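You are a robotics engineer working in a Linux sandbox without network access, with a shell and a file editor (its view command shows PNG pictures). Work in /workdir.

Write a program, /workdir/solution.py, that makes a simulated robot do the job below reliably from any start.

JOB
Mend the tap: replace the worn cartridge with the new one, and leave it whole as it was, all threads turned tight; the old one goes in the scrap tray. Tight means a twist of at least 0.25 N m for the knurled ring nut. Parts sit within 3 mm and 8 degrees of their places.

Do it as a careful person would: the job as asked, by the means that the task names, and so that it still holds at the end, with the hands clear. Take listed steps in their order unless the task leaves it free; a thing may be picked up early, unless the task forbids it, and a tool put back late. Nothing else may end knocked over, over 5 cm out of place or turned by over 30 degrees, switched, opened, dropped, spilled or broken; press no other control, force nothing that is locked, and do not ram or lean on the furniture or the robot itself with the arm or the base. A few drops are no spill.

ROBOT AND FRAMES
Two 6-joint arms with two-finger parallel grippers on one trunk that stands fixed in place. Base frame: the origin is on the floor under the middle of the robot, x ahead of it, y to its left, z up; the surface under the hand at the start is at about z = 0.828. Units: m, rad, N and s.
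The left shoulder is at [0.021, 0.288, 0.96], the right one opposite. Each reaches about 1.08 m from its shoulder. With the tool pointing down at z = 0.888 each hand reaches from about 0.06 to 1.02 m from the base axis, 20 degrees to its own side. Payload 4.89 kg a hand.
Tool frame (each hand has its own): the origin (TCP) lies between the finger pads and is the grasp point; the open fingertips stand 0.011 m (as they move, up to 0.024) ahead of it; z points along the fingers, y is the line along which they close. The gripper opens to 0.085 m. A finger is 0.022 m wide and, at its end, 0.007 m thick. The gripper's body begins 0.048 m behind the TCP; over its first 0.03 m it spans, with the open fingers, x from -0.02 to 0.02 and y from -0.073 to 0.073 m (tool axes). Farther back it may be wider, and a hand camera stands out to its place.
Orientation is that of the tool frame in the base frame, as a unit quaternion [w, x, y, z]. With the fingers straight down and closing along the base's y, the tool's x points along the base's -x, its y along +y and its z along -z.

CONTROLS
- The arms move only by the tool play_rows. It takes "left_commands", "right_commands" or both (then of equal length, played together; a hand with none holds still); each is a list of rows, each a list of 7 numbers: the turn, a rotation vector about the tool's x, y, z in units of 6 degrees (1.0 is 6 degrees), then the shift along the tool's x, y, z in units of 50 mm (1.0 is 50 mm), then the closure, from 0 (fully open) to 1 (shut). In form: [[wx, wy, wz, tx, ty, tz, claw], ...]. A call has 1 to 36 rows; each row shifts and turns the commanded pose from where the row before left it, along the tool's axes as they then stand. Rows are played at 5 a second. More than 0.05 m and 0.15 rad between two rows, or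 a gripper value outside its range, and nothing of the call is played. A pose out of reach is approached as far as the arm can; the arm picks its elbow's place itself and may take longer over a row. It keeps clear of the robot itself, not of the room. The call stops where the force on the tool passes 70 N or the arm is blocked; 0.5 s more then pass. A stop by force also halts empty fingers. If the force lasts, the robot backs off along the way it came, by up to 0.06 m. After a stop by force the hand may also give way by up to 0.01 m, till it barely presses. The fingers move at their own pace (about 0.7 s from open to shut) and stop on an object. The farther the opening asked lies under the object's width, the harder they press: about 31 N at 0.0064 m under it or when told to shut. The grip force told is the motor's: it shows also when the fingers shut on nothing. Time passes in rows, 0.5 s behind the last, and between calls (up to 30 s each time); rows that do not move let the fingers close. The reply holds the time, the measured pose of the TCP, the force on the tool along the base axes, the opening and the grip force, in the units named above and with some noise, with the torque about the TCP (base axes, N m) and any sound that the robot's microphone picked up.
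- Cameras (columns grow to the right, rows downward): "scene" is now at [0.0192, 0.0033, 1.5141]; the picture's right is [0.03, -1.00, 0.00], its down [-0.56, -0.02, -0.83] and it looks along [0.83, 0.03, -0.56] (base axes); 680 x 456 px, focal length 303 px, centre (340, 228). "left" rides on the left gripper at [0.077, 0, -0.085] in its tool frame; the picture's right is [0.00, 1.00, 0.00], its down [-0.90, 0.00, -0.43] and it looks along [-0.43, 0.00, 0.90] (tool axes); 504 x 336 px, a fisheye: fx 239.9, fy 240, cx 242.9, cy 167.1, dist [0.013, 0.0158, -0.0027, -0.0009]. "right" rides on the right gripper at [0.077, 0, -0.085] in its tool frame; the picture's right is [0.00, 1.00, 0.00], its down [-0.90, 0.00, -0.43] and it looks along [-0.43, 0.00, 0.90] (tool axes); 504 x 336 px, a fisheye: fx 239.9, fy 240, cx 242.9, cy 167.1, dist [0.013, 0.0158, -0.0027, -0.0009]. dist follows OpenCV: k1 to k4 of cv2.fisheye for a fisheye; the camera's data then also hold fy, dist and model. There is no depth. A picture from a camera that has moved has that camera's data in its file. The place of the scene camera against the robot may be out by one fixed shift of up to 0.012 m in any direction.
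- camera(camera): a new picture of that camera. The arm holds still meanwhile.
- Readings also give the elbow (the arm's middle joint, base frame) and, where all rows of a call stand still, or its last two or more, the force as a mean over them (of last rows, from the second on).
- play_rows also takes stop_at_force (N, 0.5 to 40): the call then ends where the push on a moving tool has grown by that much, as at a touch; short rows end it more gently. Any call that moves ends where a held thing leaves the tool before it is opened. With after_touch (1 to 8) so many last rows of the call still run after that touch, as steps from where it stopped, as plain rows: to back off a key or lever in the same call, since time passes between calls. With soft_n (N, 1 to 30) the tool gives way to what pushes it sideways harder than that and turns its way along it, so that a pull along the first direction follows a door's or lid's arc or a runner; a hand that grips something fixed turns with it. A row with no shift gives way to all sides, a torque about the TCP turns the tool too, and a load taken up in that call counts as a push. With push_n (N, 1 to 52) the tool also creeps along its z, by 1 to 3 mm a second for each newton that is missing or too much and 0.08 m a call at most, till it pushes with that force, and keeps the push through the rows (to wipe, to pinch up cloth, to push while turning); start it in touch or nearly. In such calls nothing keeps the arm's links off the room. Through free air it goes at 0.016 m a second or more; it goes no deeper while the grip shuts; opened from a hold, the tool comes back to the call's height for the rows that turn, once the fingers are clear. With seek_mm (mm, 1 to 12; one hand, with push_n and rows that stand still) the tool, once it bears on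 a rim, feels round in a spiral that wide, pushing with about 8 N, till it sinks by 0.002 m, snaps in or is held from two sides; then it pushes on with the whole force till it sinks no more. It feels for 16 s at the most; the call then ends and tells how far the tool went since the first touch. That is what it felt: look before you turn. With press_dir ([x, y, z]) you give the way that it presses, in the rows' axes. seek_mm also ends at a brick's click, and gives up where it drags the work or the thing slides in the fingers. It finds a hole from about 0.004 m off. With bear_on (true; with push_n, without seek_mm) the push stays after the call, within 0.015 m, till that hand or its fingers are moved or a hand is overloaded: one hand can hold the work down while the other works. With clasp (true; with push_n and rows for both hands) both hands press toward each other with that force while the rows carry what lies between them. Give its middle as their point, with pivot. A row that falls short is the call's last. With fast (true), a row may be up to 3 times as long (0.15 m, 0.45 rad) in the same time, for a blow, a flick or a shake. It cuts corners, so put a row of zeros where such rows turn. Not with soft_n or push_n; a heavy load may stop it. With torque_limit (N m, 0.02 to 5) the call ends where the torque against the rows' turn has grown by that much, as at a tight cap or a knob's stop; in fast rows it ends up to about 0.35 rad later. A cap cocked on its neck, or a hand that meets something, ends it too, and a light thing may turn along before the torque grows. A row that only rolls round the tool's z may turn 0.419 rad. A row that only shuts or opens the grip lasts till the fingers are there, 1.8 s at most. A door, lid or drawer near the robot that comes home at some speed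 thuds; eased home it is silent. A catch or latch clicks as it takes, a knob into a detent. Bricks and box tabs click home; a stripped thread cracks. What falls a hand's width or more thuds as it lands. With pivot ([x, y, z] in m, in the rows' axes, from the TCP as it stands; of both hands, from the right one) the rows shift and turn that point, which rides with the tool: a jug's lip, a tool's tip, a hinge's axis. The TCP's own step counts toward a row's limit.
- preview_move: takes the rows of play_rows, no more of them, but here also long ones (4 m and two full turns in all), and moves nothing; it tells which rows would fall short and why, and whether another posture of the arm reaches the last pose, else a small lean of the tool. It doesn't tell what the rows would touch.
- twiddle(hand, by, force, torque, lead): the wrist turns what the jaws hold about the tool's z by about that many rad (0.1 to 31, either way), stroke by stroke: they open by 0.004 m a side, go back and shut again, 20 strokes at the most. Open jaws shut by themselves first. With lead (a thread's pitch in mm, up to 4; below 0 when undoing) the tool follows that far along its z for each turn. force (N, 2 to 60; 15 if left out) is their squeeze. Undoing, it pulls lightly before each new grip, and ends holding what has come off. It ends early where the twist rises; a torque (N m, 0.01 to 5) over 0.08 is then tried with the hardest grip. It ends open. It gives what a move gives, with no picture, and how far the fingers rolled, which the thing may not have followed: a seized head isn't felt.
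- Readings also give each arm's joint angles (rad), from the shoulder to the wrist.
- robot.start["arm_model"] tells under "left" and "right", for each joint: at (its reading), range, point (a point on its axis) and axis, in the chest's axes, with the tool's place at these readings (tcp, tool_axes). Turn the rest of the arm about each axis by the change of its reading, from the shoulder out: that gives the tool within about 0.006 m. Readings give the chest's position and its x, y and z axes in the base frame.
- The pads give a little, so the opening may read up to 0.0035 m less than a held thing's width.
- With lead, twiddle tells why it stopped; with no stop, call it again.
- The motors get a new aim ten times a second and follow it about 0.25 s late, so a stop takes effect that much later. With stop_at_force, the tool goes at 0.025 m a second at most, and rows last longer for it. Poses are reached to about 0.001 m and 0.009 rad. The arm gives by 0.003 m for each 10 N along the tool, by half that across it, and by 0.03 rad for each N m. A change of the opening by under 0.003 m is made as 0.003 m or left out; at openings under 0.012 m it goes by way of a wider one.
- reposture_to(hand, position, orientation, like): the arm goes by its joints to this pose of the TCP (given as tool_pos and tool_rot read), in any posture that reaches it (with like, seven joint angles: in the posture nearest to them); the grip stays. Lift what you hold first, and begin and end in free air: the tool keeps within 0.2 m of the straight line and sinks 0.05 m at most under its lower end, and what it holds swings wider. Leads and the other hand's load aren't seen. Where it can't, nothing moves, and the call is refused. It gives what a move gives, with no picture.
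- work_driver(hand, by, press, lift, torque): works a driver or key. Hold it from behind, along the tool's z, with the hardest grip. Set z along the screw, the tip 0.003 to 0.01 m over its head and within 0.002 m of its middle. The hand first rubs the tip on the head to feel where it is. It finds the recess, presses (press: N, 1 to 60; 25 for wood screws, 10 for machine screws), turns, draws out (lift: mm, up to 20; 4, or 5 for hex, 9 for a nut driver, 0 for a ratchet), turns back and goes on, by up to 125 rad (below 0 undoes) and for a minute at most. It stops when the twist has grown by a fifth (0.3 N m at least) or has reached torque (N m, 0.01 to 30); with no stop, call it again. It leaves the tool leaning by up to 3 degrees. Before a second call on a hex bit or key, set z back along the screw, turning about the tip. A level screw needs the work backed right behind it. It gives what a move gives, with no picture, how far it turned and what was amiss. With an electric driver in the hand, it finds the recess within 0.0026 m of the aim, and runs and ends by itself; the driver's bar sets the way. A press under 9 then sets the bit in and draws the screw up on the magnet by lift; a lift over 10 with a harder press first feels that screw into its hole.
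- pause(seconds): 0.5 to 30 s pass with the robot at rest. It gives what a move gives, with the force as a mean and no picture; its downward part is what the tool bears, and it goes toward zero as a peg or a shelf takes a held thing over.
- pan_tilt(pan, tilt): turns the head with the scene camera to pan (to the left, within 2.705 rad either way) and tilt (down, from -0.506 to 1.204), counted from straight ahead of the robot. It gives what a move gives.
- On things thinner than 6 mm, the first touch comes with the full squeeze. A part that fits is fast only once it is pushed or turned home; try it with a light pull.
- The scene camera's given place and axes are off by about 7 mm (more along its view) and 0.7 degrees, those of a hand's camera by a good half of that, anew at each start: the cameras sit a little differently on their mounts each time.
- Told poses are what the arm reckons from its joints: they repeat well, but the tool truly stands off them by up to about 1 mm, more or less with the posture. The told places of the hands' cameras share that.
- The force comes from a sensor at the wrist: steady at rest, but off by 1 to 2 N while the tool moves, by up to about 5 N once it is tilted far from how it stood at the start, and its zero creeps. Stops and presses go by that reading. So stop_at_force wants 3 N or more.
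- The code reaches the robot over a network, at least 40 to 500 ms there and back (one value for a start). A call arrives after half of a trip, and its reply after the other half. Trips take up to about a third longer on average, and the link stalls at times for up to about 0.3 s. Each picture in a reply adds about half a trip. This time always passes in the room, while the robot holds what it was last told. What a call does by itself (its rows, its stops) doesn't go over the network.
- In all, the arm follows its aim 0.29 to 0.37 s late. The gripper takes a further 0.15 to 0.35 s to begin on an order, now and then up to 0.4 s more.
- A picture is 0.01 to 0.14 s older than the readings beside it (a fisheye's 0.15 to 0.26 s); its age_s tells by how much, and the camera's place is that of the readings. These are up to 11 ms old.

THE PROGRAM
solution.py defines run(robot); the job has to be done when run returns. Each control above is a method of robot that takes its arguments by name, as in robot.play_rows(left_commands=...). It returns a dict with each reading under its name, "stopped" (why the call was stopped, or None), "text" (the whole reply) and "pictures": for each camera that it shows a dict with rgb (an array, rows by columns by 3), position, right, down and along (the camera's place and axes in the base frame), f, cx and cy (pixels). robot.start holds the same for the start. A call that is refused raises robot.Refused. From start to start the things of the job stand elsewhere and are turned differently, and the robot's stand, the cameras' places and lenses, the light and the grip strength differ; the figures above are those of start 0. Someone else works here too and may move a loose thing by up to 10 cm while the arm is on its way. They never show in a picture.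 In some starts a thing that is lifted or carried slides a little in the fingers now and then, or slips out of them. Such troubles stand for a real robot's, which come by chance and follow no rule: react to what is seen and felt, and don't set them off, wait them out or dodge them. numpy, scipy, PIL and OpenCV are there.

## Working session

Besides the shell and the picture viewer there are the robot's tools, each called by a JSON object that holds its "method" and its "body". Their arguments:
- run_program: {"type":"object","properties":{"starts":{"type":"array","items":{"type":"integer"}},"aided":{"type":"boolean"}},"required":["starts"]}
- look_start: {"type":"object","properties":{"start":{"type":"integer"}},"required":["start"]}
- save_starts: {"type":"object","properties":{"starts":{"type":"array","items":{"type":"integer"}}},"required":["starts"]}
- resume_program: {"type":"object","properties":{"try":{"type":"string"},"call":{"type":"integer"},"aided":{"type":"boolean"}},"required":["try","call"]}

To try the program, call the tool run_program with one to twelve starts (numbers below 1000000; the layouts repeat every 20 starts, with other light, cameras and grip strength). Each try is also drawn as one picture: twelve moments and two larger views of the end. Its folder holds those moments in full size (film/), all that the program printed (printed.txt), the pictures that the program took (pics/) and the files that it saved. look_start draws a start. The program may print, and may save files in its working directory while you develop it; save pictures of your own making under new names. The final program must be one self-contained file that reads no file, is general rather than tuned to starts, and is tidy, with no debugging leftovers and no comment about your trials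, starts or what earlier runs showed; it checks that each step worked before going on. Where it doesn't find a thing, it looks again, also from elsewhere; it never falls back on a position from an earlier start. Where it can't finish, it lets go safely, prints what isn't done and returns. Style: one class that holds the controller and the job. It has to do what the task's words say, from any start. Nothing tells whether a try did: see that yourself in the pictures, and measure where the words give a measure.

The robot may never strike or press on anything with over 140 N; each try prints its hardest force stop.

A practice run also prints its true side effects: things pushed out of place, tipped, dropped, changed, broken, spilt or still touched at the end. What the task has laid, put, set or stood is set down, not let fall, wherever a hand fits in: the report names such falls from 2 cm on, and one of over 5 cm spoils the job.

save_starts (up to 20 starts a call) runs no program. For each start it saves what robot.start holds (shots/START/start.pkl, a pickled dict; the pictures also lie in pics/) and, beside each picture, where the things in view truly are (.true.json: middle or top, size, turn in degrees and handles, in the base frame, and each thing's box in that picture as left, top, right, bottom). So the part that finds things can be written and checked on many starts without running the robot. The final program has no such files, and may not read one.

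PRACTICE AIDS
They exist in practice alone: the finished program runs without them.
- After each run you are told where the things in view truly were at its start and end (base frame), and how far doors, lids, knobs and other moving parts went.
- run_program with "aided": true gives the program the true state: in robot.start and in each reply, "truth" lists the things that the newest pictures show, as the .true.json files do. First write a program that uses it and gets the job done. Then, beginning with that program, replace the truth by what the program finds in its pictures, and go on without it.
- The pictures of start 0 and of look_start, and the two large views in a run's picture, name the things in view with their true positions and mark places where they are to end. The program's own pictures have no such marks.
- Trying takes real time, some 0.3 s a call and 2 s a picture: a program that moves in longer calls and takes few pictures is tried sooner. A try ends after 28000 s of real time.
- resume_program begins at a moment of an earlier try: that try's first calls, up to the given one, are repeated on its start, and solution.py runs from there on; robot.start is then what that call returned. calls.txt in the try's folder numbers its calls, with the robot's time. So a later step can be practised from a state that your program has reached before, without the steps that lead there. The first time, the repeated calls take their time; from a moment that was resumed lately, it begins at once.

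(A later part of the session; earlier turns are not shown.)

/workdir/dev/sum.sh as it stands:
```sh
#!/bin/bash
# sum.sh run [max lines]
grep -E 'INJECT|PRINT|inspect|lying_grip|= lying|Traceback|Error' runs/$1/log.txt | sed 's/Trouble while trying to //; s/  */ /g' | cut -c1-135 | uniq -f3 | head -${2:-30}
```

```bash
cd /workdir && cat src/10_geometry.py src/20_shapes.py src/30_vision.py src/40_arm.py | head -c 29000
```

```text
"""Replace the cartridge of a mixer tap.

Lever, dome and ring nut are taken off and parked, the worn cartridge goes into the scrap tray, the new one is
put in, and the tap is built up again. Things are found by fitting shape models to the edges and colours in the
pictures. Poses are 4 x 4 matrices in the base frame; units are m, rad and N unless mm is said.
"""
from itertools import product
from types import SimpleNamespace

import cv2
import numpy as np
from scipy.spatial import cKDTree
from scipy.spatial.transform import Rotation

MM = 0.001
TURN = 2 * np.pi
UP = np.array([0.0, 0.0, 1.0])


# ---------------------------------------------------------------------------------------------- poses

def pose(place=(0, 0, 0), turn=(0, 0, 0)):
    """The pose with this place and this rotation vector."""
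    result = np.eye(4)
    result[:3, :3] = Rotation.from_rotvec(turn).as_matrix()
    result[:3, 3] = place
    return result


def upright(place, yaw=0.0):
    return pose(place, yaw * UP)


def shifted(start, by):
    return pose(by) @ start


def spun(where, angle):
    """The pose turned about the vertical through its own place."""
    return upright(where[:3, 3], angle) @ shifted(where, -where[:3, 3])


def carry(by, points):
    return points @ by[:3, :3].T + by[:3, 3]


def inverse(of):
    return np.linalg.inv(of)


def rotation_vector(matrix):
    return Rotation.from_matrix(matrix[:3, :3]).as_rotvec()


def angle_between(a, b):
    return np.linalg.norm(rotation_vector(inverse(a) @ b))


def tilt_of(of):
    return np.arccos(np.clip(of[2, 2], -1, 1))


def yaw_of(of):
    """The turn about the vertical, told by the y axis, which stays level when a tool is pitched."""
    return np.arctan2(-of[0, 1], of[1, 1])


def tool_down(place, yaw=0.0, pitch=0.0):
    """A tool pose with the fingers down; a pitch leans their tips away from the hand camera's side."""
    return upright(place, yaw) @ pose(turn=(0, np.pi - pitch, 0))


def tool_across(place, closing):
    """A tool pose that closes along this direction, with the fingers as far down as that allows."""
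    along = unit(closing * closing[2] - UP)
    return pose(place, rotation_vector(np.c_[np.cross(closing, along), closing, along]))


def wrap(angle, period=TURN):
    return (angle + period / 2) % period - period / 2


def first(entry):
    return entry[0]


def unit(vectors):
    return vectors / (np.linalg.norm(vectors, axis=-1, keepdims=True) + 1e-12)


def distance(a, b):
    """The level distance between two poses."""
    return np.linalg.norm(a[:2, 3] - b[:2, 3])


def lattice(low, high, step):
    """Points that fill a box, at most a step apart."""
    lines = [np.linspace(a, b, int(np.ceil((b - a) / step)) + 1) for a, b in zip(low, high)]
    return np.stack(np.meshgrid(*lines), -1).reshape(-1, 3)


def grid(radius, step):
    """Level shifts, a step apart, that reach the radius on every side."""
    line = step * np.arange(-np.ceil(radius / step), np.ceil(radius / step) + 1)
    return np.array([[x, y, 0] for x in line for y in line])

# ---------------------------------------------------------------------------------------------- shapes

def bevelled(profile, bevel):
    """The profile with its corners rounded, but for those on the axis."""
    points = []
    for before, corner, after in zip(np.roll(profile, 1, 0), profile, np.roll(profile, -1, 0)):
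        back, on = bevel * unit(before - corner), bevel * unit(after - corner)
        points += [corner + back, corner + 0.3 * (back + on), corner + on] if bevel and corner[0] else [corner]
    return np.array(points)


def solid(profile, bevel=0.0, core=(0, 0), at=(0, 0), slope=0.0, paint=None):
    """A profile of (radius, height) points in mm, swept round a rectangle of half sizes `core` that lies at `at`.

    The profile runs anticlockwise. With no core the solid is a turned part; with one it is a rounded block or a
    tray. A slope shears it upward along -x. Its edge samples hold a point, the edge's direction and the normals of
    the two faces that meet there.
    """
    profile, core, centre = bevelled(np.array(profile), bevel) * MM, np.array(core) * MM, np.array([*at, 0]) * MM
    step = TURN / 48
    angles = (np.arange(48) + 0.5) * step
    arc = np.c_[np.cos(angles), np.sin(angles)]
    outline = [np.c_[np.sign(arc) * core, arc]]
    for axis in (0, 1):
        for along in np.arange(MM - core[axis], core[axis], 2 * MM):
            outline += [np.roll([[along, side * core[1 - axis]], [0, side]], axis, 1).reshape(1, 4) for side in (-1, 1)]
    outline = np.vstack(outline)
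    foot, out = np.pad(outline[:, :2], ((0, 0), (0, 1))) + centre, np.pad(outline[:, 2:], ((0, 0), (0, 1)))
    round_about = np.cross(UP, out)
    runs = np.roll(profile, -1, 0) - profile
    samples = []
    for k, (radius, height) in enumerate(profile):
        before, after = unit(runs[k - 1]), unit(runs[k])
        face = after[1] * out - after[0] * UP
        if radius > 0:
            samples.append(np.stack([foot + radius * out + height * UP, round_about,
                                     before[1] * out - before[0] * UP, face], 1))
        length = np.linalg.norm(runs[k])
        for along in np.arange(MM / 2, length, 1.5 * MM) if 2 * radius + runs[k][0] > 0 and after[1] else []:
            r, z = profile[k] + along * after
            lean = after[1] * round_about * step / 2
            samples.append(np.stack([foot + r * out + z * UP, after[0] * out + after[1] * UP,
                                     face - lean, face + lean], 1)[:48])

    samples = np.concatenate(samples)
    samples[:, :2, 2] -= slope * samples[:, :2, 0]
    samples[:, 2:, 0] += slope * samples[:, 2:, 2]

    cell = MM / 4
    bottom = profile[:, 1].min() - 2 * cell
    cells = np.round((profile - [0, bottom]) / cell).astype(np.int32)
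    section = cv2.fillPoly(np.zeros(cells.max(0)[::-1] + 3, np.uint8), [cells], 1)

    def contains(points):
        beyond = np.maximum(np.abs(points[..., :2] - centre[:2]) - core, 0)
        row = np.clip((points[..., 2] + slope * points[..., 0] - bottom) / cell + 0.5, 0, len(section) - 1)
        column = np.minimum(np.hypot(beyond[..., 0], beyond[..., 1]) / cell + 0.5, section.shape[1] - 1)
        return section[row.astype(int), column.astype(int)] > 0

    low, high = samples[:, 0].min(0), samples[:, 0].max(0)
    cloud = np.random.default_rng(0).uniform(low, high, (600, 3))
    return SimpleNamespace(samples=samples, contains=contains, low=low, high=high, paint=paint,
                           cloud=cloud[contains(cloud)][:40])


def drum(radius, bottom, top, **options):
    return solid([(0, bottom), (radius, bottom), (radius, top), (0, top)], **options)


def block(x, y, z, corner=0.5, **options):
    """A block over these ranges in mm, with its upright edges rounded."""
    return drum(corner, *z, core=(np.ptp(x) / 2 - corner, np.ptp(y) / 2 - corner), at=(np.mean(x), np.mean(y)),
                **options)


def tray(size, height, corner, draft, paint):
    return [solid([(0, 0), (corner - draft, 0), (corner, height), (corner - 1, height), (corner - 4, 4), (0, 4)],
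                  core=np.array(size) / 2 - corner, paint=paint)]


def cartridge(body, neck, stem):
    return [drum(17.5, 3, 37.3, bevel=0.4, paint=body), drum(11.8, 37.3, 52.2, bevel=0.5, paint=neck),
            block((-4, 4), (-4, 4), (52.6, 72.3), paint=stem),
            block((-20.5, -17), (-2.4, 2.4), (29.3, 37.3))]


# Each shape stands on z = 0 with its axis along z. The spout, the lever's handle and the lug point along -x.
SHAPES = {
    "tap": [block((-97.4, 46), (-80.2, 80.2), (0, 9.8), paint="grey"),
            block((-40.2, 40.2), (-40.2, 40.2), (10, 27.4), corner=3.8, paint="black"),
            *[drum(3.9, 27.4, 32.3, at=(x, y)) for x in (-31.3, 31.3) for y in (-31.3, 31.3)],
            drum(31.4, 28, 34.3), drum(28.1, 34, 120.6, bevel=1.2),
            block((-104.6, -20), (-15.9, 15.9), (83, 98.5), corner=4, bevel=1.5)],
    "socket": [solid([(18, 0), (21.2, 0), (21.2, 15.2), (18, 15.2)], paint="brass")],
    "lever": [drum(20.2, 0, 29.5, bevel=2.6),
              block((-85.4, -18), (-8.8, 8.8), (18.5, 24.4), corner=2, bevel=1, slope=0.114),
              drum(2, 28.7, 29.1, at=(-8.2, -4)), drum(2, 28.7, 29.1, at=(-8.2, 4))],
    "dome": [solid([(26, 0.5), (28.5, 0.5), (28.5, 21.5), (27.4, 25.1), (25.3, 28.6), (22.6, 30.9), (18, 31.8),
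                    (13.6, 31.8), (13.6, 22), (26, 20)])],
    "nut": [solid([(22, -0.5), (24.6, -0.5), (24.6, 16.5), (12.2, 16.5), (12.2, 12), (22, 12)], bevel=1.2,
                  paint="brass")],
    "new cartridge": cartridge("blue", "grey", "brass"),
    "worn cartridge": cartridge(None, "brass", "green"),
    "parts tray": tray((200, 260), 11.5, 13, 0.3, "grey"),
    "scrap tray": tray((118.5, 138.8), 29.6, 11, 2, "red"),
}
HULLS = {name: np.vstack([part.samples[::5, 0] for part in shape]) for name, shape in SHAPES.items()}

# Hue (degrees), its tolerance and the least saturation of each paint.
HUES = {"red": (349, 21, 0.45), "brass": (42, 11, 0.35), "green": (72, 35, 0.25), "blue": (226, 20, 0.45)}


def grounded(name, turned, place):
    """The pose in which a thing that is turned like this rests on a floor, with its middle over the place."""
    points = carry(turned, HULLS[name])
    return shifted(turned, place - np.r_[(points.min(0) + points.max(0))[:2] / 2, points[:, 2].min()])


def middle_of(name, where):
    points = carry(where, HULLS[name])
    return (points.min(0) + points.max(0)) / 2


def postures(name, floor, on_axis):
    """Poses that cover the ways in which a part can be turned at a point of a floor or of the tap's axis."""
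    turned_part = name in ("nut", "dome")
    turns = [upright((0, 0, 0), yaw * TURN / 24) @ pose(turn=(roll * np.pi / 8, 0, 0)) for yaw in range(24)
             for roll in range(-7 if name == "lever" else 0, 6 if "cartridge" in name else 9)
             if not turned_part or yaw == 0 or 0 < roll < 8]
    if on_axis:
        return [shifted(turned, floor) for turned in turns if tilt_of(turned) < 0.5]
    return [grounded(name, turned, floor) for turned in turns]

# ---------------------------------------------------------------------------------------------- vision

def finger_reach(opening):
    """How far the fingertips stand ahead of the TCP at this opening."""
    return np.interp(opening, [0.0, 0.024, 0.049, 0.056, 0.07, 0.085], [0.0243, 0.024, 0.0215, 0.0205, 0.0168, 0.011])


def gripper(opening):
    """The room that the fingers and their links take up, as a shape in the tool frame."""
    def contains(points):
        behind = finger_reach(opening) - points[..., 2]
        side = np.abs(points[..., 1]) - opening / 2
        links = np.maximum(behind - 0.03, 0)
        return ((behind > -0.0007) & (np.abs(points[..., 0]) < 0.012 + np.minimum(links, 0.008))
                & (side > -0.0007) & (side < 0.009 + 2 * links))
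    return [SimpleNamespace(contains=contains, low=np.array([-0.02, -0.1, -0.08]), high=np.array([0.02, 0.1, 0.025]))]


def make_view(picture, mount, blockers=()):
    """A picture with its lens and its pose, corrected by how the camera sits on its mount."""
    told = pose(picture["position"])
    told[:3, :3] = Rotation.from_matrix(np.c_[picture["right"], picture["down"], picture["along"]]).as_matrix()
    rgb = np.asarray(picture["rgb"], np.float32)
    return SimpleNamespace(told=told, pose=told @ mount, image=cv2.GaussianBlur(rgb, (0, 0), 0.7), maps={},
                           focal=np.array([picture["f"], picture.get("fy", picture["f"])]),
                           centre=np.array([picture["cx"], picture["cy"]]), dist=picture.get("dist"),
                           blockers=list(blockers))


def project(view, points):
    seen = (points - view.pose[:3, 3]) @ view.pose[:3, :3]
    if view.dist is None:
        scale = 1 / np.maximum(seen[..., 2], MM)
    else:
        off_axis = np.hypot(seen[..., 0], seen[..., 1]) + 1e-9
        angle = np.arctan2(off_axis, seen[..., 2])
        scale = angle * np.polyval([*view.dist[3::-1], 1], angle ** 2) / off_axis
    return view.centre + view.focal * seen[..., :2] * scale[..., None]


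def read(image, pixels):
    """The image's values at a table of pixel positions; zero outside it."""
    return cv2.remap(image, pixels.astype(np.float32), None, cv2.INTER_LINEAR)


def feature_map(view, kind, blur):
    """Per pixel, how well it matches a paint, or (for "edge") the doubled angle of the edge that runs there."""
    if (kind, blur) not in view.maps:
        if blur:
            gain = 1 + blur / 3 if kind == "edge" else 1
            result = gain * cv2.GaussianBlur(feature_map(view, kind, 0), (0, 0), blur)
        elif kind == "edge":
            gx, gy = (cv2.Sobel(view.image, cv2.CV_32F, *order, scale=1 / 8) for order in ((1, 0), (0, 1)))
            xx, yy, xy = (gx * gx).sum(2), (gy * gy).sum(2), (gx * gy).sum(2)
            result = np.dstack([xx - yy, 2 * xy]) / (xx + yy + 50)[..., None]
        else:
            hue, saturation, value = cv2.split(cv2.cvtColor(view.image / 255, cv2.COLOR_RGB2HSV))
            if kind == "grey":
                margin = np.minimum((0.33 - saturation) / 0.1, (value - 0.1) / 0.08)
            elif kind == "black":
                margin = (0.25 - value) / 0.1
            else:
                middle, tolerance, least = HUES[kind]
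                margin = np.minimum((tolerance - np.abs(wrap(hue - middle, 360))) / 5, (saturation - least) / 0.15)
                margin = np.minimum(margin, (value - 0.08) / 0.05)
            result = np.clip(margin + 0.5, 0, 1)
        view.maps[kind, blur] = result.astype(np.float32)
    return view.maps[kind, blur]


def changes(view, earlier, known):
    """Per pixel, how much has changed round it since an earlier view from the same place, but for the known hulls."""
    now, near = view.image * np.median(earlier.image / (view.image + 1), (0, 1)), np.ones((5, 5), np.uint8)
    difference = np.maximum(now - cv2.dilate(earlier.image, near), cv2.erode(earlier.image, near) - now).max(2)
    changed = np.clip(difference / 12 - 0.5, 0, 1).astype(np.float32)
    for hull in known:
        border = cv2.convexHull(np.clip(project(view, hull), -999, 1999).astype(np.int32))
        cv2.fillConvexPoly(changed, border, 0)
        cv2.polylines(changed, [border], True, 0, 7)
    return cv2.GaussianBlur(changed, (0, 0), 8)


def unhidden(view, points, bodies):
    """Which points have none of the (shape, pose) bodies between them and the camera."""
    clear = np.ones(len(points), bool)
    for shape, where in bodies:
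        start = carry(inverse(where), points)
        ray = unit(carry(inverse(where), view.pose[:3, 3]) - start) + 1e-9
        for part in shape:
            walls = (np.array([part.low, part.high])[:, None] - start) / ray
            enter, leave = np.maximum(walls.min(0).max(1), 1.2 * MM), walls.max(0).min(1)
            test = clear & (enter < leave)
            if test.any():
                way = np.linspace(enter[test], leave[test], 16)[..., None]
                clear[test] = ~part.contains(start[test] + way * ray[test]).any(0)
    return clear


def in_sight(view, points):
    """Which points lie in the picture with none of the view's blockers before them."""
    pixels = project(view, points)
    framed = np.all((pixels > 4) & (pixels < np.array(view.image.shape[1::-1]) - 5), 1)
    return framed & unhidden(view, points, view.blockers)


def outline(view, bodies, spacing=3):
    """The visible edges of (shape, pose) bodies: points `spacing` pixels apart, directions, and the share in sight."""
    found = []
    for shape, where in bodies:
        samples = np.concatenate([part.samples for part in shape])
        facing = np.einsum("nkc,nc->nk", samples[:, 2:], carry(inverse(where), view.pose[:3, 3]) - samples[:, 0]) > 0
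        crease = np.einsum("nc,nc->n", samples[:, 2], samples[:, 3]) < 0.75
        samples = samples[(facing[:, 0] != facing[:, 1]) | (crease & facing[:, 0])] @ where[:3, :3].T
        samples[:, 0] += where[:3, 3]
        found.append(samples)
    found = np.concatenate(found)
    lifted = found[:, 0] + 0.4 * MM * unit(found[:, 2] + found[:, 3])
    kept = np.flatnonzero(unhidden(view, lifted, bodies))
    kept = kept[np.unique(np.floor(project(view, found[kept, 0]) / spacing) @ [1, 1000], return_index=True)[1]]
    seen = kept[in_sight(view, lifted[kept])]
    return found[seen, 0], found[seen, 1], len(seen) / max(len(kept), 1)


def painted(view, bodies):
    """For each painted solid of the bodies: its paint and points that the view should show in that paint."""
    result = []
    for shape, where in bodies:
        for part in shape:
            if part.paint:
                others = [([other for other in its if other is not part], at) for its, at in bodies]
                points = carry(where, part.cloud)
                points = points[in_sight(view, points) & unhidden(view, points, others)]
                if len(points) >= 6:
                    result.append((part.paint, points[:20]))
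    return result


def edge_normals(view, points, directions):
    along = unit(project(view, points + 1e-4 * directions) - project(view, points))
    return np.stack([-along[..., 1], along[..., 0]], -1)


def match(view, bodies, shifts=np.zeros((1, 3)), blur=0, spacing=3):
    """How well the bodies agree with the picture, from 0 to about 1, at each of these shifts from their poses."""
    points, directions, share = outline(view, bodies, spacing)
    if len(points) * spacing < 40:
        return np.zeros(len(shifts))
    nx, ny = edge_normals(view, points, directions).T
    field = read(feature_map(view, "edge", blur), project(view, points + shifts[:, None]))
    score = np.mean(field[..., 0] * (nx * nx - ny * ny) + field[..., 1] * 2 * nx * ny, 1) * min(2 * share, 1)
    paints = [read(feature_map(view, paint, blur / 2), project(view, spots + shifts[:, None])).mean(1)
              for paint, spots in painted(view, bodies)]
    return score * (0.4 + 0.6 * np.mean(paints, 0)) if paints else score


def edge_offsets(view, pixels, normals, reach):
    """How far along each normal the picture's likeliest edge lies, and a weight that tells how clear it is."""
    steps = np.arange(-reach - 1.5, reach + 1.6, 0.5)
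    line = pixels[:, None] + steps[:, None] * normals[:, None]
    profile = sum(read(view.image, line + side * normals[:, None, ::-1] * [1, -1]) for side in (-1, 0, 1)) / 3
    slope = np.linalg.norm(profile[:, 2:] - profile[:, :-2], axis=2)
    low, mid, high, steps = slope[:, :-2], slope[:, 1:-1], slope[:, 2:], steps[2:-2]
    clearness = (mid >= low) * (mid > high) * mid ** 2 / (mid ** 2 + 100)
    best = np.argmax(clearness * np.exp(-(steps / reach) ** 2), 1)
    low, mid, high, clearness = (table[np.arange(len(best)), best] for table in (low, mid, high, clearness))
    return steps[best] + 0.25 * (high - low) / np.maximum(2 * mid - low - high, 1e-6) * (clearness > 0), clearness


def fit(views, groups, mount_freedom=0.0, reaches=(4, 3, 2, 2, 1.5, 1.5)):
    """Move each group's pose, and the camera's mount if that is free, till the edges lie on those in the views.

    A group has bodies (shape, pose within the group), a pose, and a freedom: the matrix whose columns are the
    shifts and turns (base axes) that the pose may take, each as long as it is uncertain.
    """
    count = 6 * len(groups) + 6
    total = np.zeros(count)
    mount_freedom = np.eye(6) * mount_freedom
    for reach in reaches:
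        tables, offsets, weights = [], [], []
        for view in views:
            for k, group in enumerate(groups):
                points, directions, _ = outline(view, placed(group))
                if len(points) == 0:
                    continue
                pixels, normals = project(view, points), edge_normals(view, points, directions)
                slope = np.stack([np.sum((project(view, points + 1e-5 * axis) - pixels) * normals, 1) / 1e-5
                                  for axis in np.eye(3)], 1)
                table = np.zeros((len(points), count))
                table[:, 6 * k:6 * k + 6] = np.c_[slope, np.cross(points - group.pose[:3, 3], slope)] @ group.freedom
                table[:, -6:] = -np.c_[slope @ view.pose[:3, :3],
                                       np.cross(points - view.pose[:3, 3], slope) @ view.pose[:3, :3]] @ mount_freedom
                offset, weight = edge_offsets(view, pixels, normals, reach)
                tables.append(table), offsets.append(offset), weights.append(weight)
        if not tables:
            return
        table, offset, weight = np.vstack(tables), np.concatenate(offsets), np.concatenate(weights)
        step = np.zeros(count)
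        for _ in range(5):
            trusted = table.T * weight / (1 + ((offset - table @ step) / (0.35 * reach)) ** 2)
            step = np.linalg.solve(trusted @ table + np.eye(count), trusted @ offset - total)
        total += step
        for group, part in zip(groups, step.reshape(-1, 6)):
            change = group.freedom @ part
            group.pose = pose(group.pose[:3, 3] + change[:3], change[3:]) @ shifted(group.pose, -group.pose[:3, 3])
        change = mount_freedom @ step[-6:]
        for view in views:
            view.pose = view.pose @ pose(change[:3], change[3:])


def placed(group):
    return [(shape, group.pose @ within) for shape, within in group.bodies]


def make_group(bodies, where, freedom):
    return SimpleNamespace(bodies=bodies, pose=where, freedom=np.eye(6) * freedom)


def search(view, bodies, guess, span, radius, freedom):
    """The best match of the bodies within a yaw span and a level radius of the guessed pose, and its pose."""
    size = max(np.linalg.norm(carry(within, part.samples[:, 0])[:, :2], axis=1).max()
               for shape, within in bodies for part in shape)
    pixel = np.linalg.norm(guess[:3, 3] - view.pose[:3, 3]) / view.focal[0]
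    step = min(np.clip(size / 7, 2 * pixel, 5 * pixel), max(radius / 2, 2 * pixel))
    turn, tile = 1.3 * step / size, 120 * pixel
    tiles = [shift for shift in grid(max(radius - tile / 2, 0), tile) if np.linalg.norm(shift) < radius + tile / 2]
    trials = [shifted(spun(guess, angle), shift) for shift in tiles
              for angle in turn * np.arange(-round(span / turn), round(span / turn) + 1)]
    shifts, unblocked = grid(min(radius, tile / 2), step), SimpleNamespace(**vars(view) | {"blockers": []})
    for keep in (10, 5, 2):
        scored = []
        for where in trials:
            scores = match(unblocked if shifts.max() > 0.03 else view, placed(make_group(bodies, where, 0)),
                           shifts, round(step / pixel) * 0.6, 4)
            scores[np.linalg.norm(where[:3, 3] + shifts - guess[:3, 3], axis=1) > radius + 2 * step] = -1
            scored.append((scores.max(), shifted(where, shifts[scores.argmax()])))
        best = [where for _, where in sorted(scored, key=first, reverse=True)[:keep]]
        if step < 2.5 * pixel and keep < 10:
            break
        step, turn = max(step / 2, pixel), turn / 2
        shifts = grid(2 * step, step)
        trials = [spun(where, angle) for where in best for angle in ((-turn, 0, turn) if span else (0,))]
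    groups = [make_group(bodies, where, freedom) for where in best[:2]]
    for group in groups:
        fit([view], [group])
    return max(((match(view, placed(group))[0], group.pose) for group in groups), key=first)


def locate(views, shape, trials, shifts):
    """The best matches in all views of a shape that is free to lie anyhow near the trial poses, with their poses."""
    def matches(where, *options):
        return np.sort([match(view, [(shape, where)], *options) for view in views], 0)

    scored = []
    for where in trials:
        scores = matches(where, shifts, 4, 6).mean(0)
        scored.append((scores.max(), shifted(where, shifts[scores.argmax()])))
    results = []
    for _, where in sorted(scored, key=first, reverse=True)[:10]:
        group = make_group([(shape, np.eye(4))], where, [0.005] * 3 + [0.1] * 3)
        fit(views, [group], reaches=(8, 6, 5, 4, 3, 2, 2, 1.5))
        scores = matches(group.pose)
        results.append((np.minimum(scores, scores[-2] + 0.1).mean(), group.pose))   # one view alone counts for little
    return results

# ---------------------------------------------------------------------------------------------- arm

def arm_pose(model, joints):
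    """The tool's pose in the chest's axes at these joint angles, and its Jacobian."""
    total, axes, points = np.eye(4), [], []
    for angle, at, point, axis in zip(joints, model["at"], np.array(model["point"]), np.array(model["axis"])):
        axes.append(total[:3, :3] @ axis)
        points.append(carry(total, point))
        turn = pose(turn=axis * (angle - at))
        total = total @ shifted(turn, point - carry(turn, point))
    tool = pose(model["tcp"])
    tool[:3, :3] = Rotation.from_matrix(np.transpose(model["tool_axes"])).as_matrix()
    tool = total @ tool
    return tool, np.c_[np.cross(axes, tool[:3, 3] - points), axes].T


def arm_joints(model, target, joints):
    """Joint angles near the given ones that put the tool at the target (chest's axes), and what is left over."""
    joints = np.array(joints, float)
    for _ in range(25):
        tool, jacobian = arm_pose(model, joints)
        error = np.r_[target[:3, 3] - tool[:3, 3], rotation_vector(target @ inverse(tool))]
        if np.linalg.norm(error) < 1e-4:
            break
        step = jacobian.T @ np.linalg.solve(jacobian @ jacobian.T + 1e-4 * np.eye(6), error)
        joints += step / max(1, np.abs(step[:6]).max() / 0.4)
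        joints[3] = max(joints[3], 0.05)
    return joints, np.linalg.norm(error)


def hand_points(opening):
    """Points all over the fingers, their links, the gripper's body, the camera and the wrist, in the tool frame."""
    reach, half = finger_reach(opening), opening / 2
    side = np.vstack([lattice((-0.011, half, reach - 0.035), (0.011, half + 0.008, reach), 0.005),
                      lattice((-0.018, half, reach - 0.05), (0.018, half + 0.02, reach - 0.035), 0.009),
                      lattice((-0.02, 0.02, -0.078), (0.02, min(half + 0.04, 0.073), reach - 0.05), 0.012)])
    return np.vstack([side, side * [1, -1, 1], lattice((-0.04, -0.045, -0.16), (0.04, 0.045, -0.078), 0.015),
                      lattice((0.04, -0.025, -0.115), (0.097, 0.025, -0.07), 0.012),
                      lattice((-0.06, -0.06, -0.31), (0.06, 0.06, -0.17), 0.02)])
```

```bash
cd /workdir && dev/sum.sh 032_start49 | head -80; ls runs/032_start49 | head -20
```

```text
163 t336 PRINT put the worn cartridge in the scrap tray: the worn cartridge slid in the fingers
167 t343 PRINT put the worn cartridge in the scrap tray: the worn cartridge slipped out of the fingers
183 t366 = inspect right worn cartridge at [551.8 -27.9 853. ] q0.20 err [ -81.4 72.3 -115. ] yaw 38.8 tilt 109.7/60 cpu14
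203 t413 = inspect right worn cartridge at [494. 210.7 848. ] q0.11 err [ -80. 269.7 -131.7] yaw 17.1 tilt 107.7/60 cpu17
219 t456 = inspect right worn cartridge at [622. -85.3 848. ] q0.10 err [ 19.4 -95.5 -137.6] yaw 58.3 tilt 112.6/60 cpu17
235 t504 = inspect right worn cartridge at [ 646. -413.3 848. ] q0.10 err [ 109.5 -393.8 -133.8] yaw 36.0 tilt 112.7/60 cpu17
255 t549 = inspect right worn cartridge at [510. 298.7 848. ] q0.13 err [ 12.2 299.5 -133.4] yaw 3.2 tilt 108.5/60 cpu15
271 t588 = inspect right worn cartridge at [622. -29.3 848. ] q0.14 err [ 73. -23.7 -122.4] yaw 66.8 tilt 115.8/60 cpu15
291 t635 = inspect right worn cartridge at [470. 218.7 848. ] q0.09 err [ -87.7 230.5 -130. ] yaw -82.8 tilt 114.5/60 cpu16
307 t679 = inspect right worn cartridge at [ 558. -125.3 848. ] q0.10 err [ -34.4 -149.1 -126.7] yaw 33.9 tilt 108.9/60 cpu18
327 t727 = inspect right worn cartridge at [646. -61.3 848. ] q0.06 err [ 88.2 -81.8 -103. ] yaw 69.5 tilt 47.2/60 cpu15
347 t772 = inspect right worn cartridge at [702. -45.3 848. ] q0.07 err [ 130.6 4.4 -132.6] yaw 20.0 tilt 111.3/60 cpu17
367 t818 = inspect right worn cartridge at [510. 274.7 848. ] q0.17 err [ 14.8 293.7 -136.1] yaw -6.5 tilt 117.3/60 cpu17
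383 t859 = inspect right worn cartridge at [598. 18.7 848. ] q0.27 err [ 9.8 23.7 -112. ] yaw 23.1 tilt 84.4/60 cpu9
403 t896 = inspect right worn cartridge at [502. -29.3 848. ] q0.18 err [ -39.3 28.2 -116.5] yaw -12.6 tilt 116.1/60 cpu14
414 t930 = inspect right worn cartridge at [553.3 30.7 965.6] q0.15 err [-0.8 0.5 1.9] yaw 72.6 tilt 25.4/60 cpu2
414 t930 PRINT put the worn cartridge in the scrap tray: the worn cartridge is not to be seen
429 t958 = inspect right worn cartridge at [551.8 -27.9 853. ] q0.20 err [ -23.2 -55.9 -125.9] yaw 88.0 tilt 118.9/60 cpu14
449 t1002 = inspect right worn cartridge at [494. 210.7 848. ] q0.11 err [-119.1 306.5 -109. ] yaw 71.5 tilt 107.7/60 cpu16
465 t1046 = inspect right worn cartridge at [622. -85.3 848. ] q0.09 err [ 19.7 -167.4 -126.4] yaw -94.1 tilt 118.8/60 cpu16
481 t1089 = inspect right worn cartridge at [ 646. -405.3 848. ] q0.10 err [ 119.3 -343.4 -140. ] yaw 21.9 tilt 116.0/60 cpu17
496 t1127 = inspect right worn cartridge at [510. 298.7 848. ] q0.18 err [ 10.2 281.3 -134. ] yaw -71.4 tilt 118.6/60 cpu10
512 t1160 = inspect right worn cartridge at [622. -29.3 848. ] q0.20 err [ 29.8 64.8 -117.9] yaw 99.4 tilt 109.9/60 cpu14
528 t1200 = inspect right worn cartridge at [502. 242.7 848. ] q0.12 err [ -74.2 237.3 -133.9] yaw -66.2 tilt 115.1/60 cpu16
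548 t1249 = inspect right worn cartridge at [470. 218.7 848. ] q0.15 err [-109.5 266.7 -135.7] yaw 86.7 tilt 119.0/60 cpu16
564 t1295 = inspect right worn cartridge at [ 558. -125.3 848. ] q0.10 err [ 20. -97.2 -126.6] yaw 31.5 tilt 107.4/60 cpu14
584 t1339 = inspect right worn cartridge at [646. -69.3 848. ] q0.11 err [ 137.8 -142.8 -136.1] yaw -164.5 tilt 116.0/60 cpu17
604 t1386 = inspect right worn cartridge at [702. -45.3 848. ] q0.10 err [ 136.7 -137.1 -132.2] yaw -175.6 tilt 109.5/60 cpu14
619 t1424 = inspect right worn cartridge at [510. 274.7 848. ] q0.21 err [ 10.8 294.7 -134. ] yaw 28.6 tilt 119.3/60 cpu10
635 t1457 = inspect right worn cartridge at [598. 18.7 848. ] q0.21 err [ -3.5 28.9 -113. ] yaw 107.6 tilt 111.1/60 cpu10
calls.txt
film
film.png
log.txt
p001.pkl
p006.pkl
p009.pkl
p012.pkl
p015.pkl
p018.pkl
p021.pkl
p024.pkl
p027.pkl
p032.pkl
p035.pkl
p038.pkl
p041.pkl
p044.pkl
p047.pkl
p050.pkl
```

```bash
cd /workdir && sed -n 280,595p src/50_job.py
```

```text
        """The parts that are known to stand by themselves, but for one."""
        return [name for name in PARTS if name in self.places and name not in self.strayed and name != but]

    def floor_under(self, where, margin=0.0):
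        """The tray or stand that is under a pose by this margin, if any, and the point under it on what is there."""
        for name in (name for name in FLOORS if name in self.places):
            local, base = carry(inverse(self.places[name]), where[:3, 3])[:2], SHAPES[name][0]
            if np.all((local > base.low[:2] + margin) & (local < base.high[:2] - margin)):
                return name, np.r_[where[:2, 3], BENCH + FLOORS[name]]
        return None, np.r_[where[:2, 3], BENCH]

    def look(self, hand):
        """A view from the hand's camera. How the hand holds its load is measured anew in it."""
        self.wait(hand)
        picture = self.robot.camera(camera=hand.side)["pictures"][hand.side]
        view = make_view(picture, np.eye(4) if hand.mount is None else hand.mount,
                         [(gripper(self.width(hand)), self.tool(hand))])
        view.tool = self.tool(hand)
        if hand.holds:
            self.measure_grip(hand, view)
            view.blockers.append((SHAPES[hand.holds], self.tool(hand) @ hand.grip))
        return view

    def measure_grip(self, hand, view):
        """Fit the held part to the view; it may have sunk between the pads, and the lever may have swung there."""
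        tool, shape = self.tool(hand), SHAPES[hand.holds]
        held, pinch, slides = tool @ hand.grip, tool @ pose((0, 0, 0.015)), np.outer(np.arange(-2, 10) * -0.0015, UP)
        trials = [(0.1, held)]
        for swing in (0, -0.1, 0.1) if hand.holds == "lever" else (0,):
            where = pinch @ pose(turn=(0, swing, 0)) @ inverse(pinch) @ held
            trials.append((0, shifted(where, slides[match(view, [(shape, where)], slides, 1.2).argmax()])))
        results = []
        for bonus, where in trials:
            freedom = np.kron(np.eye(2), tool[:3, :3])
            freedom[:3, 3:] = np.cross(tool[:3, :3].T, where[:3, 3] - pinch[:3, 3]).T
            group = make_group(self.bodies(hand.holds), where, 0)
            group.freedom = freedom * IN_FINGERS
            if not PARTS[hand.holds].keyed:
                group.freedom[3:] -= np.outer(where[:3, 2], where[:3, 2] @ group.freedom[3:])
            fit([view], [group])
            results.append((match(view, placed(group))[0] + bonus, group.pose))
        score, where = max(results, key=first)
        if score > SEEN:
            hand.grip = inverse(tool) @ where

    def measure(self, view, name, freedom=ON_BENCH, radius=0.012):
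        """Fit a thing to the view where it is thought to be, or else near by. Tells whether it is there."""
        keyed = name not in PARTS or bool(PARTS[name].keyed)
        bodies, freedom = self.bodies(name), freedom * [1, 1, 1, 1, 1, keyed]
        score, where = search(view, bodies, self.places[name], 0.1 * keyed, radius, freedom)
        if score < CLEAR:
            further, there = search(view, bodies, self.places[name], 0.6 * keyed, 0.11, freedom)
            if further > score + 0.1 and all(distance(there, self.places[part]) > 0.03 for part in self.standing(name)):
                score, where = further, there
        if name == "new cartridge" and score > 0.7 * SEEN:
            where = self.turn_to_lug(view, where)
            score = match(view, [(SHAPES[name], where)])[0]
        if score > SEEN:
            self.places[name] = where
        return score > SEEN

    def turn_to_lug(self, view, where):
        """The cartridge's pose turned to where its red lug shows, or turned well on where none shows."""
        shape = SHAPES["new cartridge"]
        turns = [where @ upright((0, 0, 0), angle) for angle in np.arange(90) * TURN / 90]
        spots = np.array([carry(turned, shape[-1].cloud) for turned in turns])
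        red = read(feature_map(view, "red", 0.7), project(view, spots)).mean(1)
        if red.max() < 0.2:
            return turns[35]
        group = make_group([(shape, np.eye(4))], turns[red.argmax()], ON_BENCH)
        fit([view], [group])
        return group.pose

    def spot(self, view, name, around, radius):
        """Search a view for the tap, a tray or the new cartridge. Tells whether it is there."""
        height = BENCH + FLOORS["parts tray"] * (name in PARTS)
        span = np.pi if name == "tap" else np.pi / 2 * (name in FLOORS)
        score, where = search(view, self.bodies(name), pose((*around[:2, 3], height)), span, radius, ROUGHLY)
        if score > 0.85 * SEEN:
            self.places[name] = shifted(where, (height - where[2, 3]) * UP)
        return score > 0.85 * SEEN

    def scan(self, hand, name):
        """Look for a thing that stands, from above where it was last known and then from further and further off."""
        around = self.places.get(name, WORKPLACE)
        for shift in sorted(grid(0.6, 0.2), key=np.linalg.norm):
            middle = shifted(around, shift)
            if abs(middle[0, 3] - WORKPLACE[0, 3]) < 0.25 and abs(middle[1, 3]) < 0.6:
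                self.travel(hand, self.over(hand, middle, OVERVIEW + 0.04, 0.5 * self.setbacks))
                if self.spot(self.look(hand), name, middle, 0.15):
                    return
        raise RuntimeError(f"the {name} is not to be seen")

    def leads(self, hand, name):
        """Points to look for a strayed part at: under its last place, where the bench has changed, and on the tap."""
        last, top = pose(middle_of(name, self.places[name])), middle_of(name, self.seat(name))
        yield top if distance(last, pose(top)) < 0.025 else self.floor_under(last)[1] + 0.015 * UP
        known = [carry(self.seat(part), HULLS[part]) for part in PARTS]
        spots = self.places["tap"][:3, 3] + lattice((-0.3, -0.5, 0.02), (0.3, 0.5, 0.02), 0.008)
        for earlier in hand.views:
            self.set_opening(hand, FULL_OPENING)
            self.travel(hand, earlier.tool)
            view = self.look(hand)
            there = [carry(self.places[part], HULLS[part]) for part in self.standing(name)]
            amounts = read(changes(view, earlier, known + there), project(view, spots)[None])[0] * in_sight(view, spots)
            for _ in range(3):
                point = spots[amounts.argmax()]
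                if amounts.max() > 0.15:
                    yield point
                amounts[np.linalg.norm(spots - point, axis=1) < 0.05] = 0
        yield top

    def find(self, hand, name):
        """Find a part that has fallen or been moved, and note how it stands or lies."""
        self.note_strayed(name)
        tried, best, where = [], SEEN, None
        for point in self.leads(hand, name):
            if all(np.linalg.norm(point - other) > 0.02 for other in tried):
                tried.append(point)
                best, where = max((best, where), self.inspect(hand, name, point), key=first)
            if best > 0.85 * CLEAR:
                break
        floor = self.floor_under(require(where, f"the {name} is not to be seen"))[1]
        level = tilt_of(where) < 0.1 and abs(where[2, 3] - floor[2]) < 0.005
        self.places[name] = upright(floor, yaw_of(where)) if level else where
        self.strayed.discard(name)

    def inspect(self, hand, name, point):
        """Look at a point from three sides. Returns the best match of the part near it, and its pose."""
        self.set_opening(hand, FULL_OPENING)
        views, obstacles = [], self.obstacles(name)
        for side in (-2.1, 0, 2.1):
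            tools = [tool_down(point, side + turn + 0.5 * self.setbacks, 0.3) @ pose((0, 0, -back))
                     for back in (0.1, 0.14, 0.2) for turn in ANY_TURN[:3]]
            tool = self.choose(hand, tools, FULL_OPENING, obstacles, 0.025)
            if tool is not None:
                self.travel(hand, tool)
                views.append(self.look(hand))
                views[-1].blockers += self.tap_bodies()
                views[-1].blockers += [(SHAPES[part], self.places[part]) for part in self.standing(name)]
        if len(views) < 2:
            return 0, None
        on_tap, results = point[2] > BENCH + 0.09, [(0, pose(point))]
        radius, height = (0.018, 0.054) if on_tap else (0.042, 0.018)
        shifts = lattice((-radius, -radius, 0), (radius, radius, height), 0.006)
        for _ in range(1 if on_tap else 3):
            floor = self.seat(name)[:3, 3] if on_tap else self.floor_under(pose(point))[1]
            found = locate(views, SHAPES[name], postures(name, floor, on_tap), shifts)
            results += [(score * self.likelihood(name, where), where) for score, where in found]
            point = middle_of(name, max(found, key=first)[1])
            if distance(pose(point), pose(floor)) < 0.02 and max(results, key=first)[0] > CLEAR:
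                break
        return max(results, key=first)

    def likelihood(self, name, where):
        """0 where the part would be sunk into something or stand on its stem, under 1 where it would stand on air."""
        points = carry(where, HULLS[name])
        lowest = points[points[:, 2].argmin()]
        on_tap = distance(where, self.places["tap"]) < 0.02
        gap = lowest[2] - (self.seat(name)[2, 3] if on_tap else self.floor_under(pose(lowest))[1][2] - 0.002)
        shared = sum(piece.contains(carry(inverse(self.places[part]), points)).mean()
                     for part in self.standing(name) for piece in SHAPES[part])
        if gap < -0.004 or shared > 0.15 or ("cartridge" in name and tilt_of(where) > 2.1):
            return 0
        return 0.8 if gap > 0.006 and tilt_of(where) < 0.7 and not on_tap else 1

    def approach(self, hand, name, hover, **options):
        """Go to hover() and measure the thing from there, until it is seen where it was expected."""
        for _ in range(6):
            if name not in self.places:
                self.scan(hand, name)
            expected = self.places[name]
            self.travel(hand, hover())
            view = self.look(hand)
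            if self.measure(view, name, **options):
                if distance(expected, self.places[name]) < 0.008 and angle_between(expected, self.places[name]) < 0.25:
                    return view
            elif name in PARTS:
                break
            else:
                self.scan(hand, name)
        if name in PARTS:
            self.strayed.add(name)
        raise RuntimeError(f"the {name} is not where it was")

    def calibrate(self, hand, tray):
        """Find how the hand's camera sits on its mount, from views of the tap and a tray from all sides."""
        def view_of(name, height):
            return self.approach(hand, name, lambda: self.over(hand, self.places[name], height),
                                 freedom=ROUGHLY, radius=0.05)

        views = [view_of("tap", OVERVIEW)]
        middle = self.wrist_middle(hand)
        for yaw, pitch in [(middle - 2.4, 0), (middle - 0.8, 0), (0, 0.45), (middle + 0.8, 0), (middle + 2.4, 0)]:
            self.travel(hand, self.over(hand, self.places["tap"], TRAVEL + 0.015, yaw, pitch))
            views.append(self.look(hand))
        views.append(view_of(tray, TRAVEL + 0.04))
        groups = [make_group(self.bodies(name), shifted(self.places[name], (BENCH - self.places[name][2, 3]) * UP),
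                             ON_BENCH) for name in ("tap", tray)]
        for _ in range(2):
            fit(views, groups, MOUNT, reaches=(12, 10, 8, 6, 4, 3, 2, 2, 1.5))
        self.places["tap"], self.places[tray] = (group.pose for group in groups)
        if min(match(view, self.tap_bodies())[0] for view in views[:-1]) < SEEN:
            raise RuntimeError("the views of the tap do not agree")
        hand.mount, hand.views = inverse(views[0].told) @ views[0].pose, [views[-1], *views[:-1]]

    def survey(self):
        scene = make_view(self.robot.camera(camera="scene")["pictures"]["scene"], np.eye(4))
        for name in FLOORS:
            self.spot(scene, name, WORKPLACE, 0.42)
        self.calibrate(self.right, "scrap tray")
        self.calibrate(self.left, "parts tray")
        if not self.spot(self.left.views[0], "new cartridge", self.places["parts tray"], 0.17):
            self.scan(self.left, "new cartridge")

    # ------------------------------------------------------------------------------------------ picking and placing

    def obstacles(self, but):
        things = [name for name in FLOORS if name in self.places] + self.standing(but)
        return cKDTree(np.vstack([carry(self.places[name] @ within, part.samples[::3, 0])
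                                  for name in things for shape, within in self.bodies(name) for part in shape]))

    def choose(self, hand, tools, opening, obstacles=None, enough=0.01):
        """The first of these tool poses that is in reach and has enough room, else the one with the most, or None."""
        points, most, best = hand_points(opening), 0.0015, None
        for tool in tools:
            room = 1 if obstacles is None else min(
                obstacles.query(carry(tool, points) + rise * UP, distance_upper_bound=enough)[0].min()
                for rise in (0, 0.03, 0.06))
            if (room > most and carry(tool, points)[:, 2].min() > self.floor_under(tool)[1][2] + 0.002
                    and all(self.joints(hand, shifted(tool, rise * UP)) is not None for rise in (0, 0.04))):
                most, best = room, tool
                if room > enough:
                    break
        return best

    def berth(self, hand, name, grip, width, stance):
        """The tool pose, if any, at which a part held like this is set down in its tray, far from the other parts."""
        tray, rated = PARTS[name].tray, []
        others = cKDTree(np.vstack([[9, 9], *[carry(self.places[part], HULLS[part])[:, :2]
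                                              for part in self.standing(name)]]))
        for turn in ANY_TURN:
            where = grounded(name, upright((0, 0, 0), turn) @ stance, FLOORS[tray] * UP)
            own = carry(where, HULLS[name][::5])
            lowest = carry(where @ inverse(grip), hand_points(width))[:, 2].min()
            where = shifted(where, np.clip(FLOORS[tray] + 0.003 - lowest, 0, 0.008) * UP)
            free = np.maximum(SHAPES[tray][0].high - own.max(0) - 0.02, 0) * [1, 1, 0]
            for shift in lattice(-free, free - [0, 0.02, 0], 0.02) if tray == "parts tray" else np.zeros((1, 3)):
                room = min(others.query(carry(self.places[tray], own + shift)[:, :2])[0].min(), 0.12)
                tool = self.places[tray] @ shifted(where, shift) @ inverse(grip)
                awkward = (angle_between(self.places[tray] @ where, self.places["tap"]) if name == "lever"
                           else angle_between(tool, self.tool(hand)))
                leans_from_robot = tool[0, 2] > 0.7 * np.linalg.norm(tool[:2, 2]) - 0.1
                if room > 0.012 and leans_from_robot:
                    rated.append((room - 0.01 * awkward, tool))
        tools = [tool for _, tool in sorted(rated, key=first, reverse=True)]
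        return self.choose(hand, tools, width + SPARE, self.obstacles(name))

    def upright_grip(self, hand, name):
        """The tool pose at which to grip a part that stands."""
        part, where = PARTS[name], self.place_of(name)
        turns = part.keyed or np.add(ANY_TURN, 0.9 * self.setbacks)
        if name == "worn cartridge":
            outward = np.arctan2(*(where[:2, 3] - hand.model["point"][0][:2])[::-1])
            neck = carry(where, 0.046 * UP)
            tools = [tool_down(neck, outward + turn, 0.25) @ pose((0, 0, 0.046 - part.grip)) for turn in turns]
        else:
            heading = 0 if part.keyed else -yaw_of(where)
            tools = [where @ tool_down((part.grip + rise) * UP, heading + turn)
                     for rise in (0, 0.005) for turn in turns]
        if part.keyed:
            tools = [tool for tool in tools if self.joints(hand, self.seat(name) @ inverse(where) @ tool) is not None]
        tool = self.choose(hand, tools, part.width + SPARE, None if name in self.stack else self.obstacles(name), 0.004)
        return require(tool, f"the {name} cannot be gripped where it stands")

    def lying_grip(self, hand, name):
        """How to grip a part that lies: the tool's pose, the part's pose in it, and the opening.

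        Where there is room for it, the grip is one from which the part can go on to the other hand or the scrap tray.
        """
        where, plans = self.places[name], []
        rounds = ([upright((0, 0, 0), turn + 0.9 * self.setbacks)[:3, 0] for turn in ANY_TURN] if tilt_of(where) > 2.2
                  else [unit(np.cross(where[:3, 2], UP))])
        rounds = [unit(closing - where[:3, 2] * (closing @ where[:3, 2])) for closing in rounds]
        for rank, (point, width, across) in enumerate(PARTS[name].pinches):
            closings = rounds if across is None else [where[:3, :3] @ across]
            for closing, side, lean, aside in product(closings, (1, -1), np.arange(-3, 4) * 0.26, (0, -0.006, 0.006)):
                tool = (tool_across(carry(where, np.array(point)), side * closing) @ pose(turn=(0, lean, 0))
                        @ pose((0, 0, 0.008 - finger_reach(width))))
                if tool[2, 2] < -0.7:
                    plans.append((0.5 * rank + 100 * abs(aside) + np.arccos(-tool[2, 2] * 0.999),
                                  tool @ pose((0, aside, 0)), inverse(tool) @ where, width))
        obstacles, fallback = self.obstacles(name), None
        for _, tool, grip, width in sorted(plans, key=first):
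            if self.choose(hand, [tool], width + SPARE, obstacles) is not None:
                fallback = fallback or (tool, grip, width)
                if (self.berth(hand, name, grip, width, where) if name == "worn cartridge"
                        else self.meeting(name, grip, width)) is not None:
                    return tool, grip, width
        return require(fallback, f"the {name} cannot be gripped where it lies")

    def meeting(self, name, grip, width):
        """Where the left tool, with a part at this pose in it, can present the part's top to the right tool.

        The right tool takes it leaning, so that it can reach across to the parts tray. Returns the left tool's pose
        and the part's pose in the right tool, or None.
        """
        part, plans = PARTS[name], []
        giver = cKDTree(np.vstack([hand_points(width), hand_points(width + SPARE)]))
        taker = np.vstack([hand_points(part.width), hand_points(part.width + SPARE)])
        place = pose(self.places["parts tray"][:3, 3] + [0, -0.08, 0.35])
        for turn in part.keyed or np.arctan2(grip[1, 1], grip[1, 0]) + np.array([0, np.pi]):
            within = tool_down((part.grip - 0.009) * UP, turn, -0.4) @ pose((0, 0, -0.012))
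            room = giver.query(carry(grip @ within, taker), distance_upper_bound=0.012)[0].min()
            across = unit((grip @ within)[:3, 2] - UP)
            sideways = pose(turn=unit(np.cross(across, [0, 1, 0])) * np.arccos(across[1]))
```

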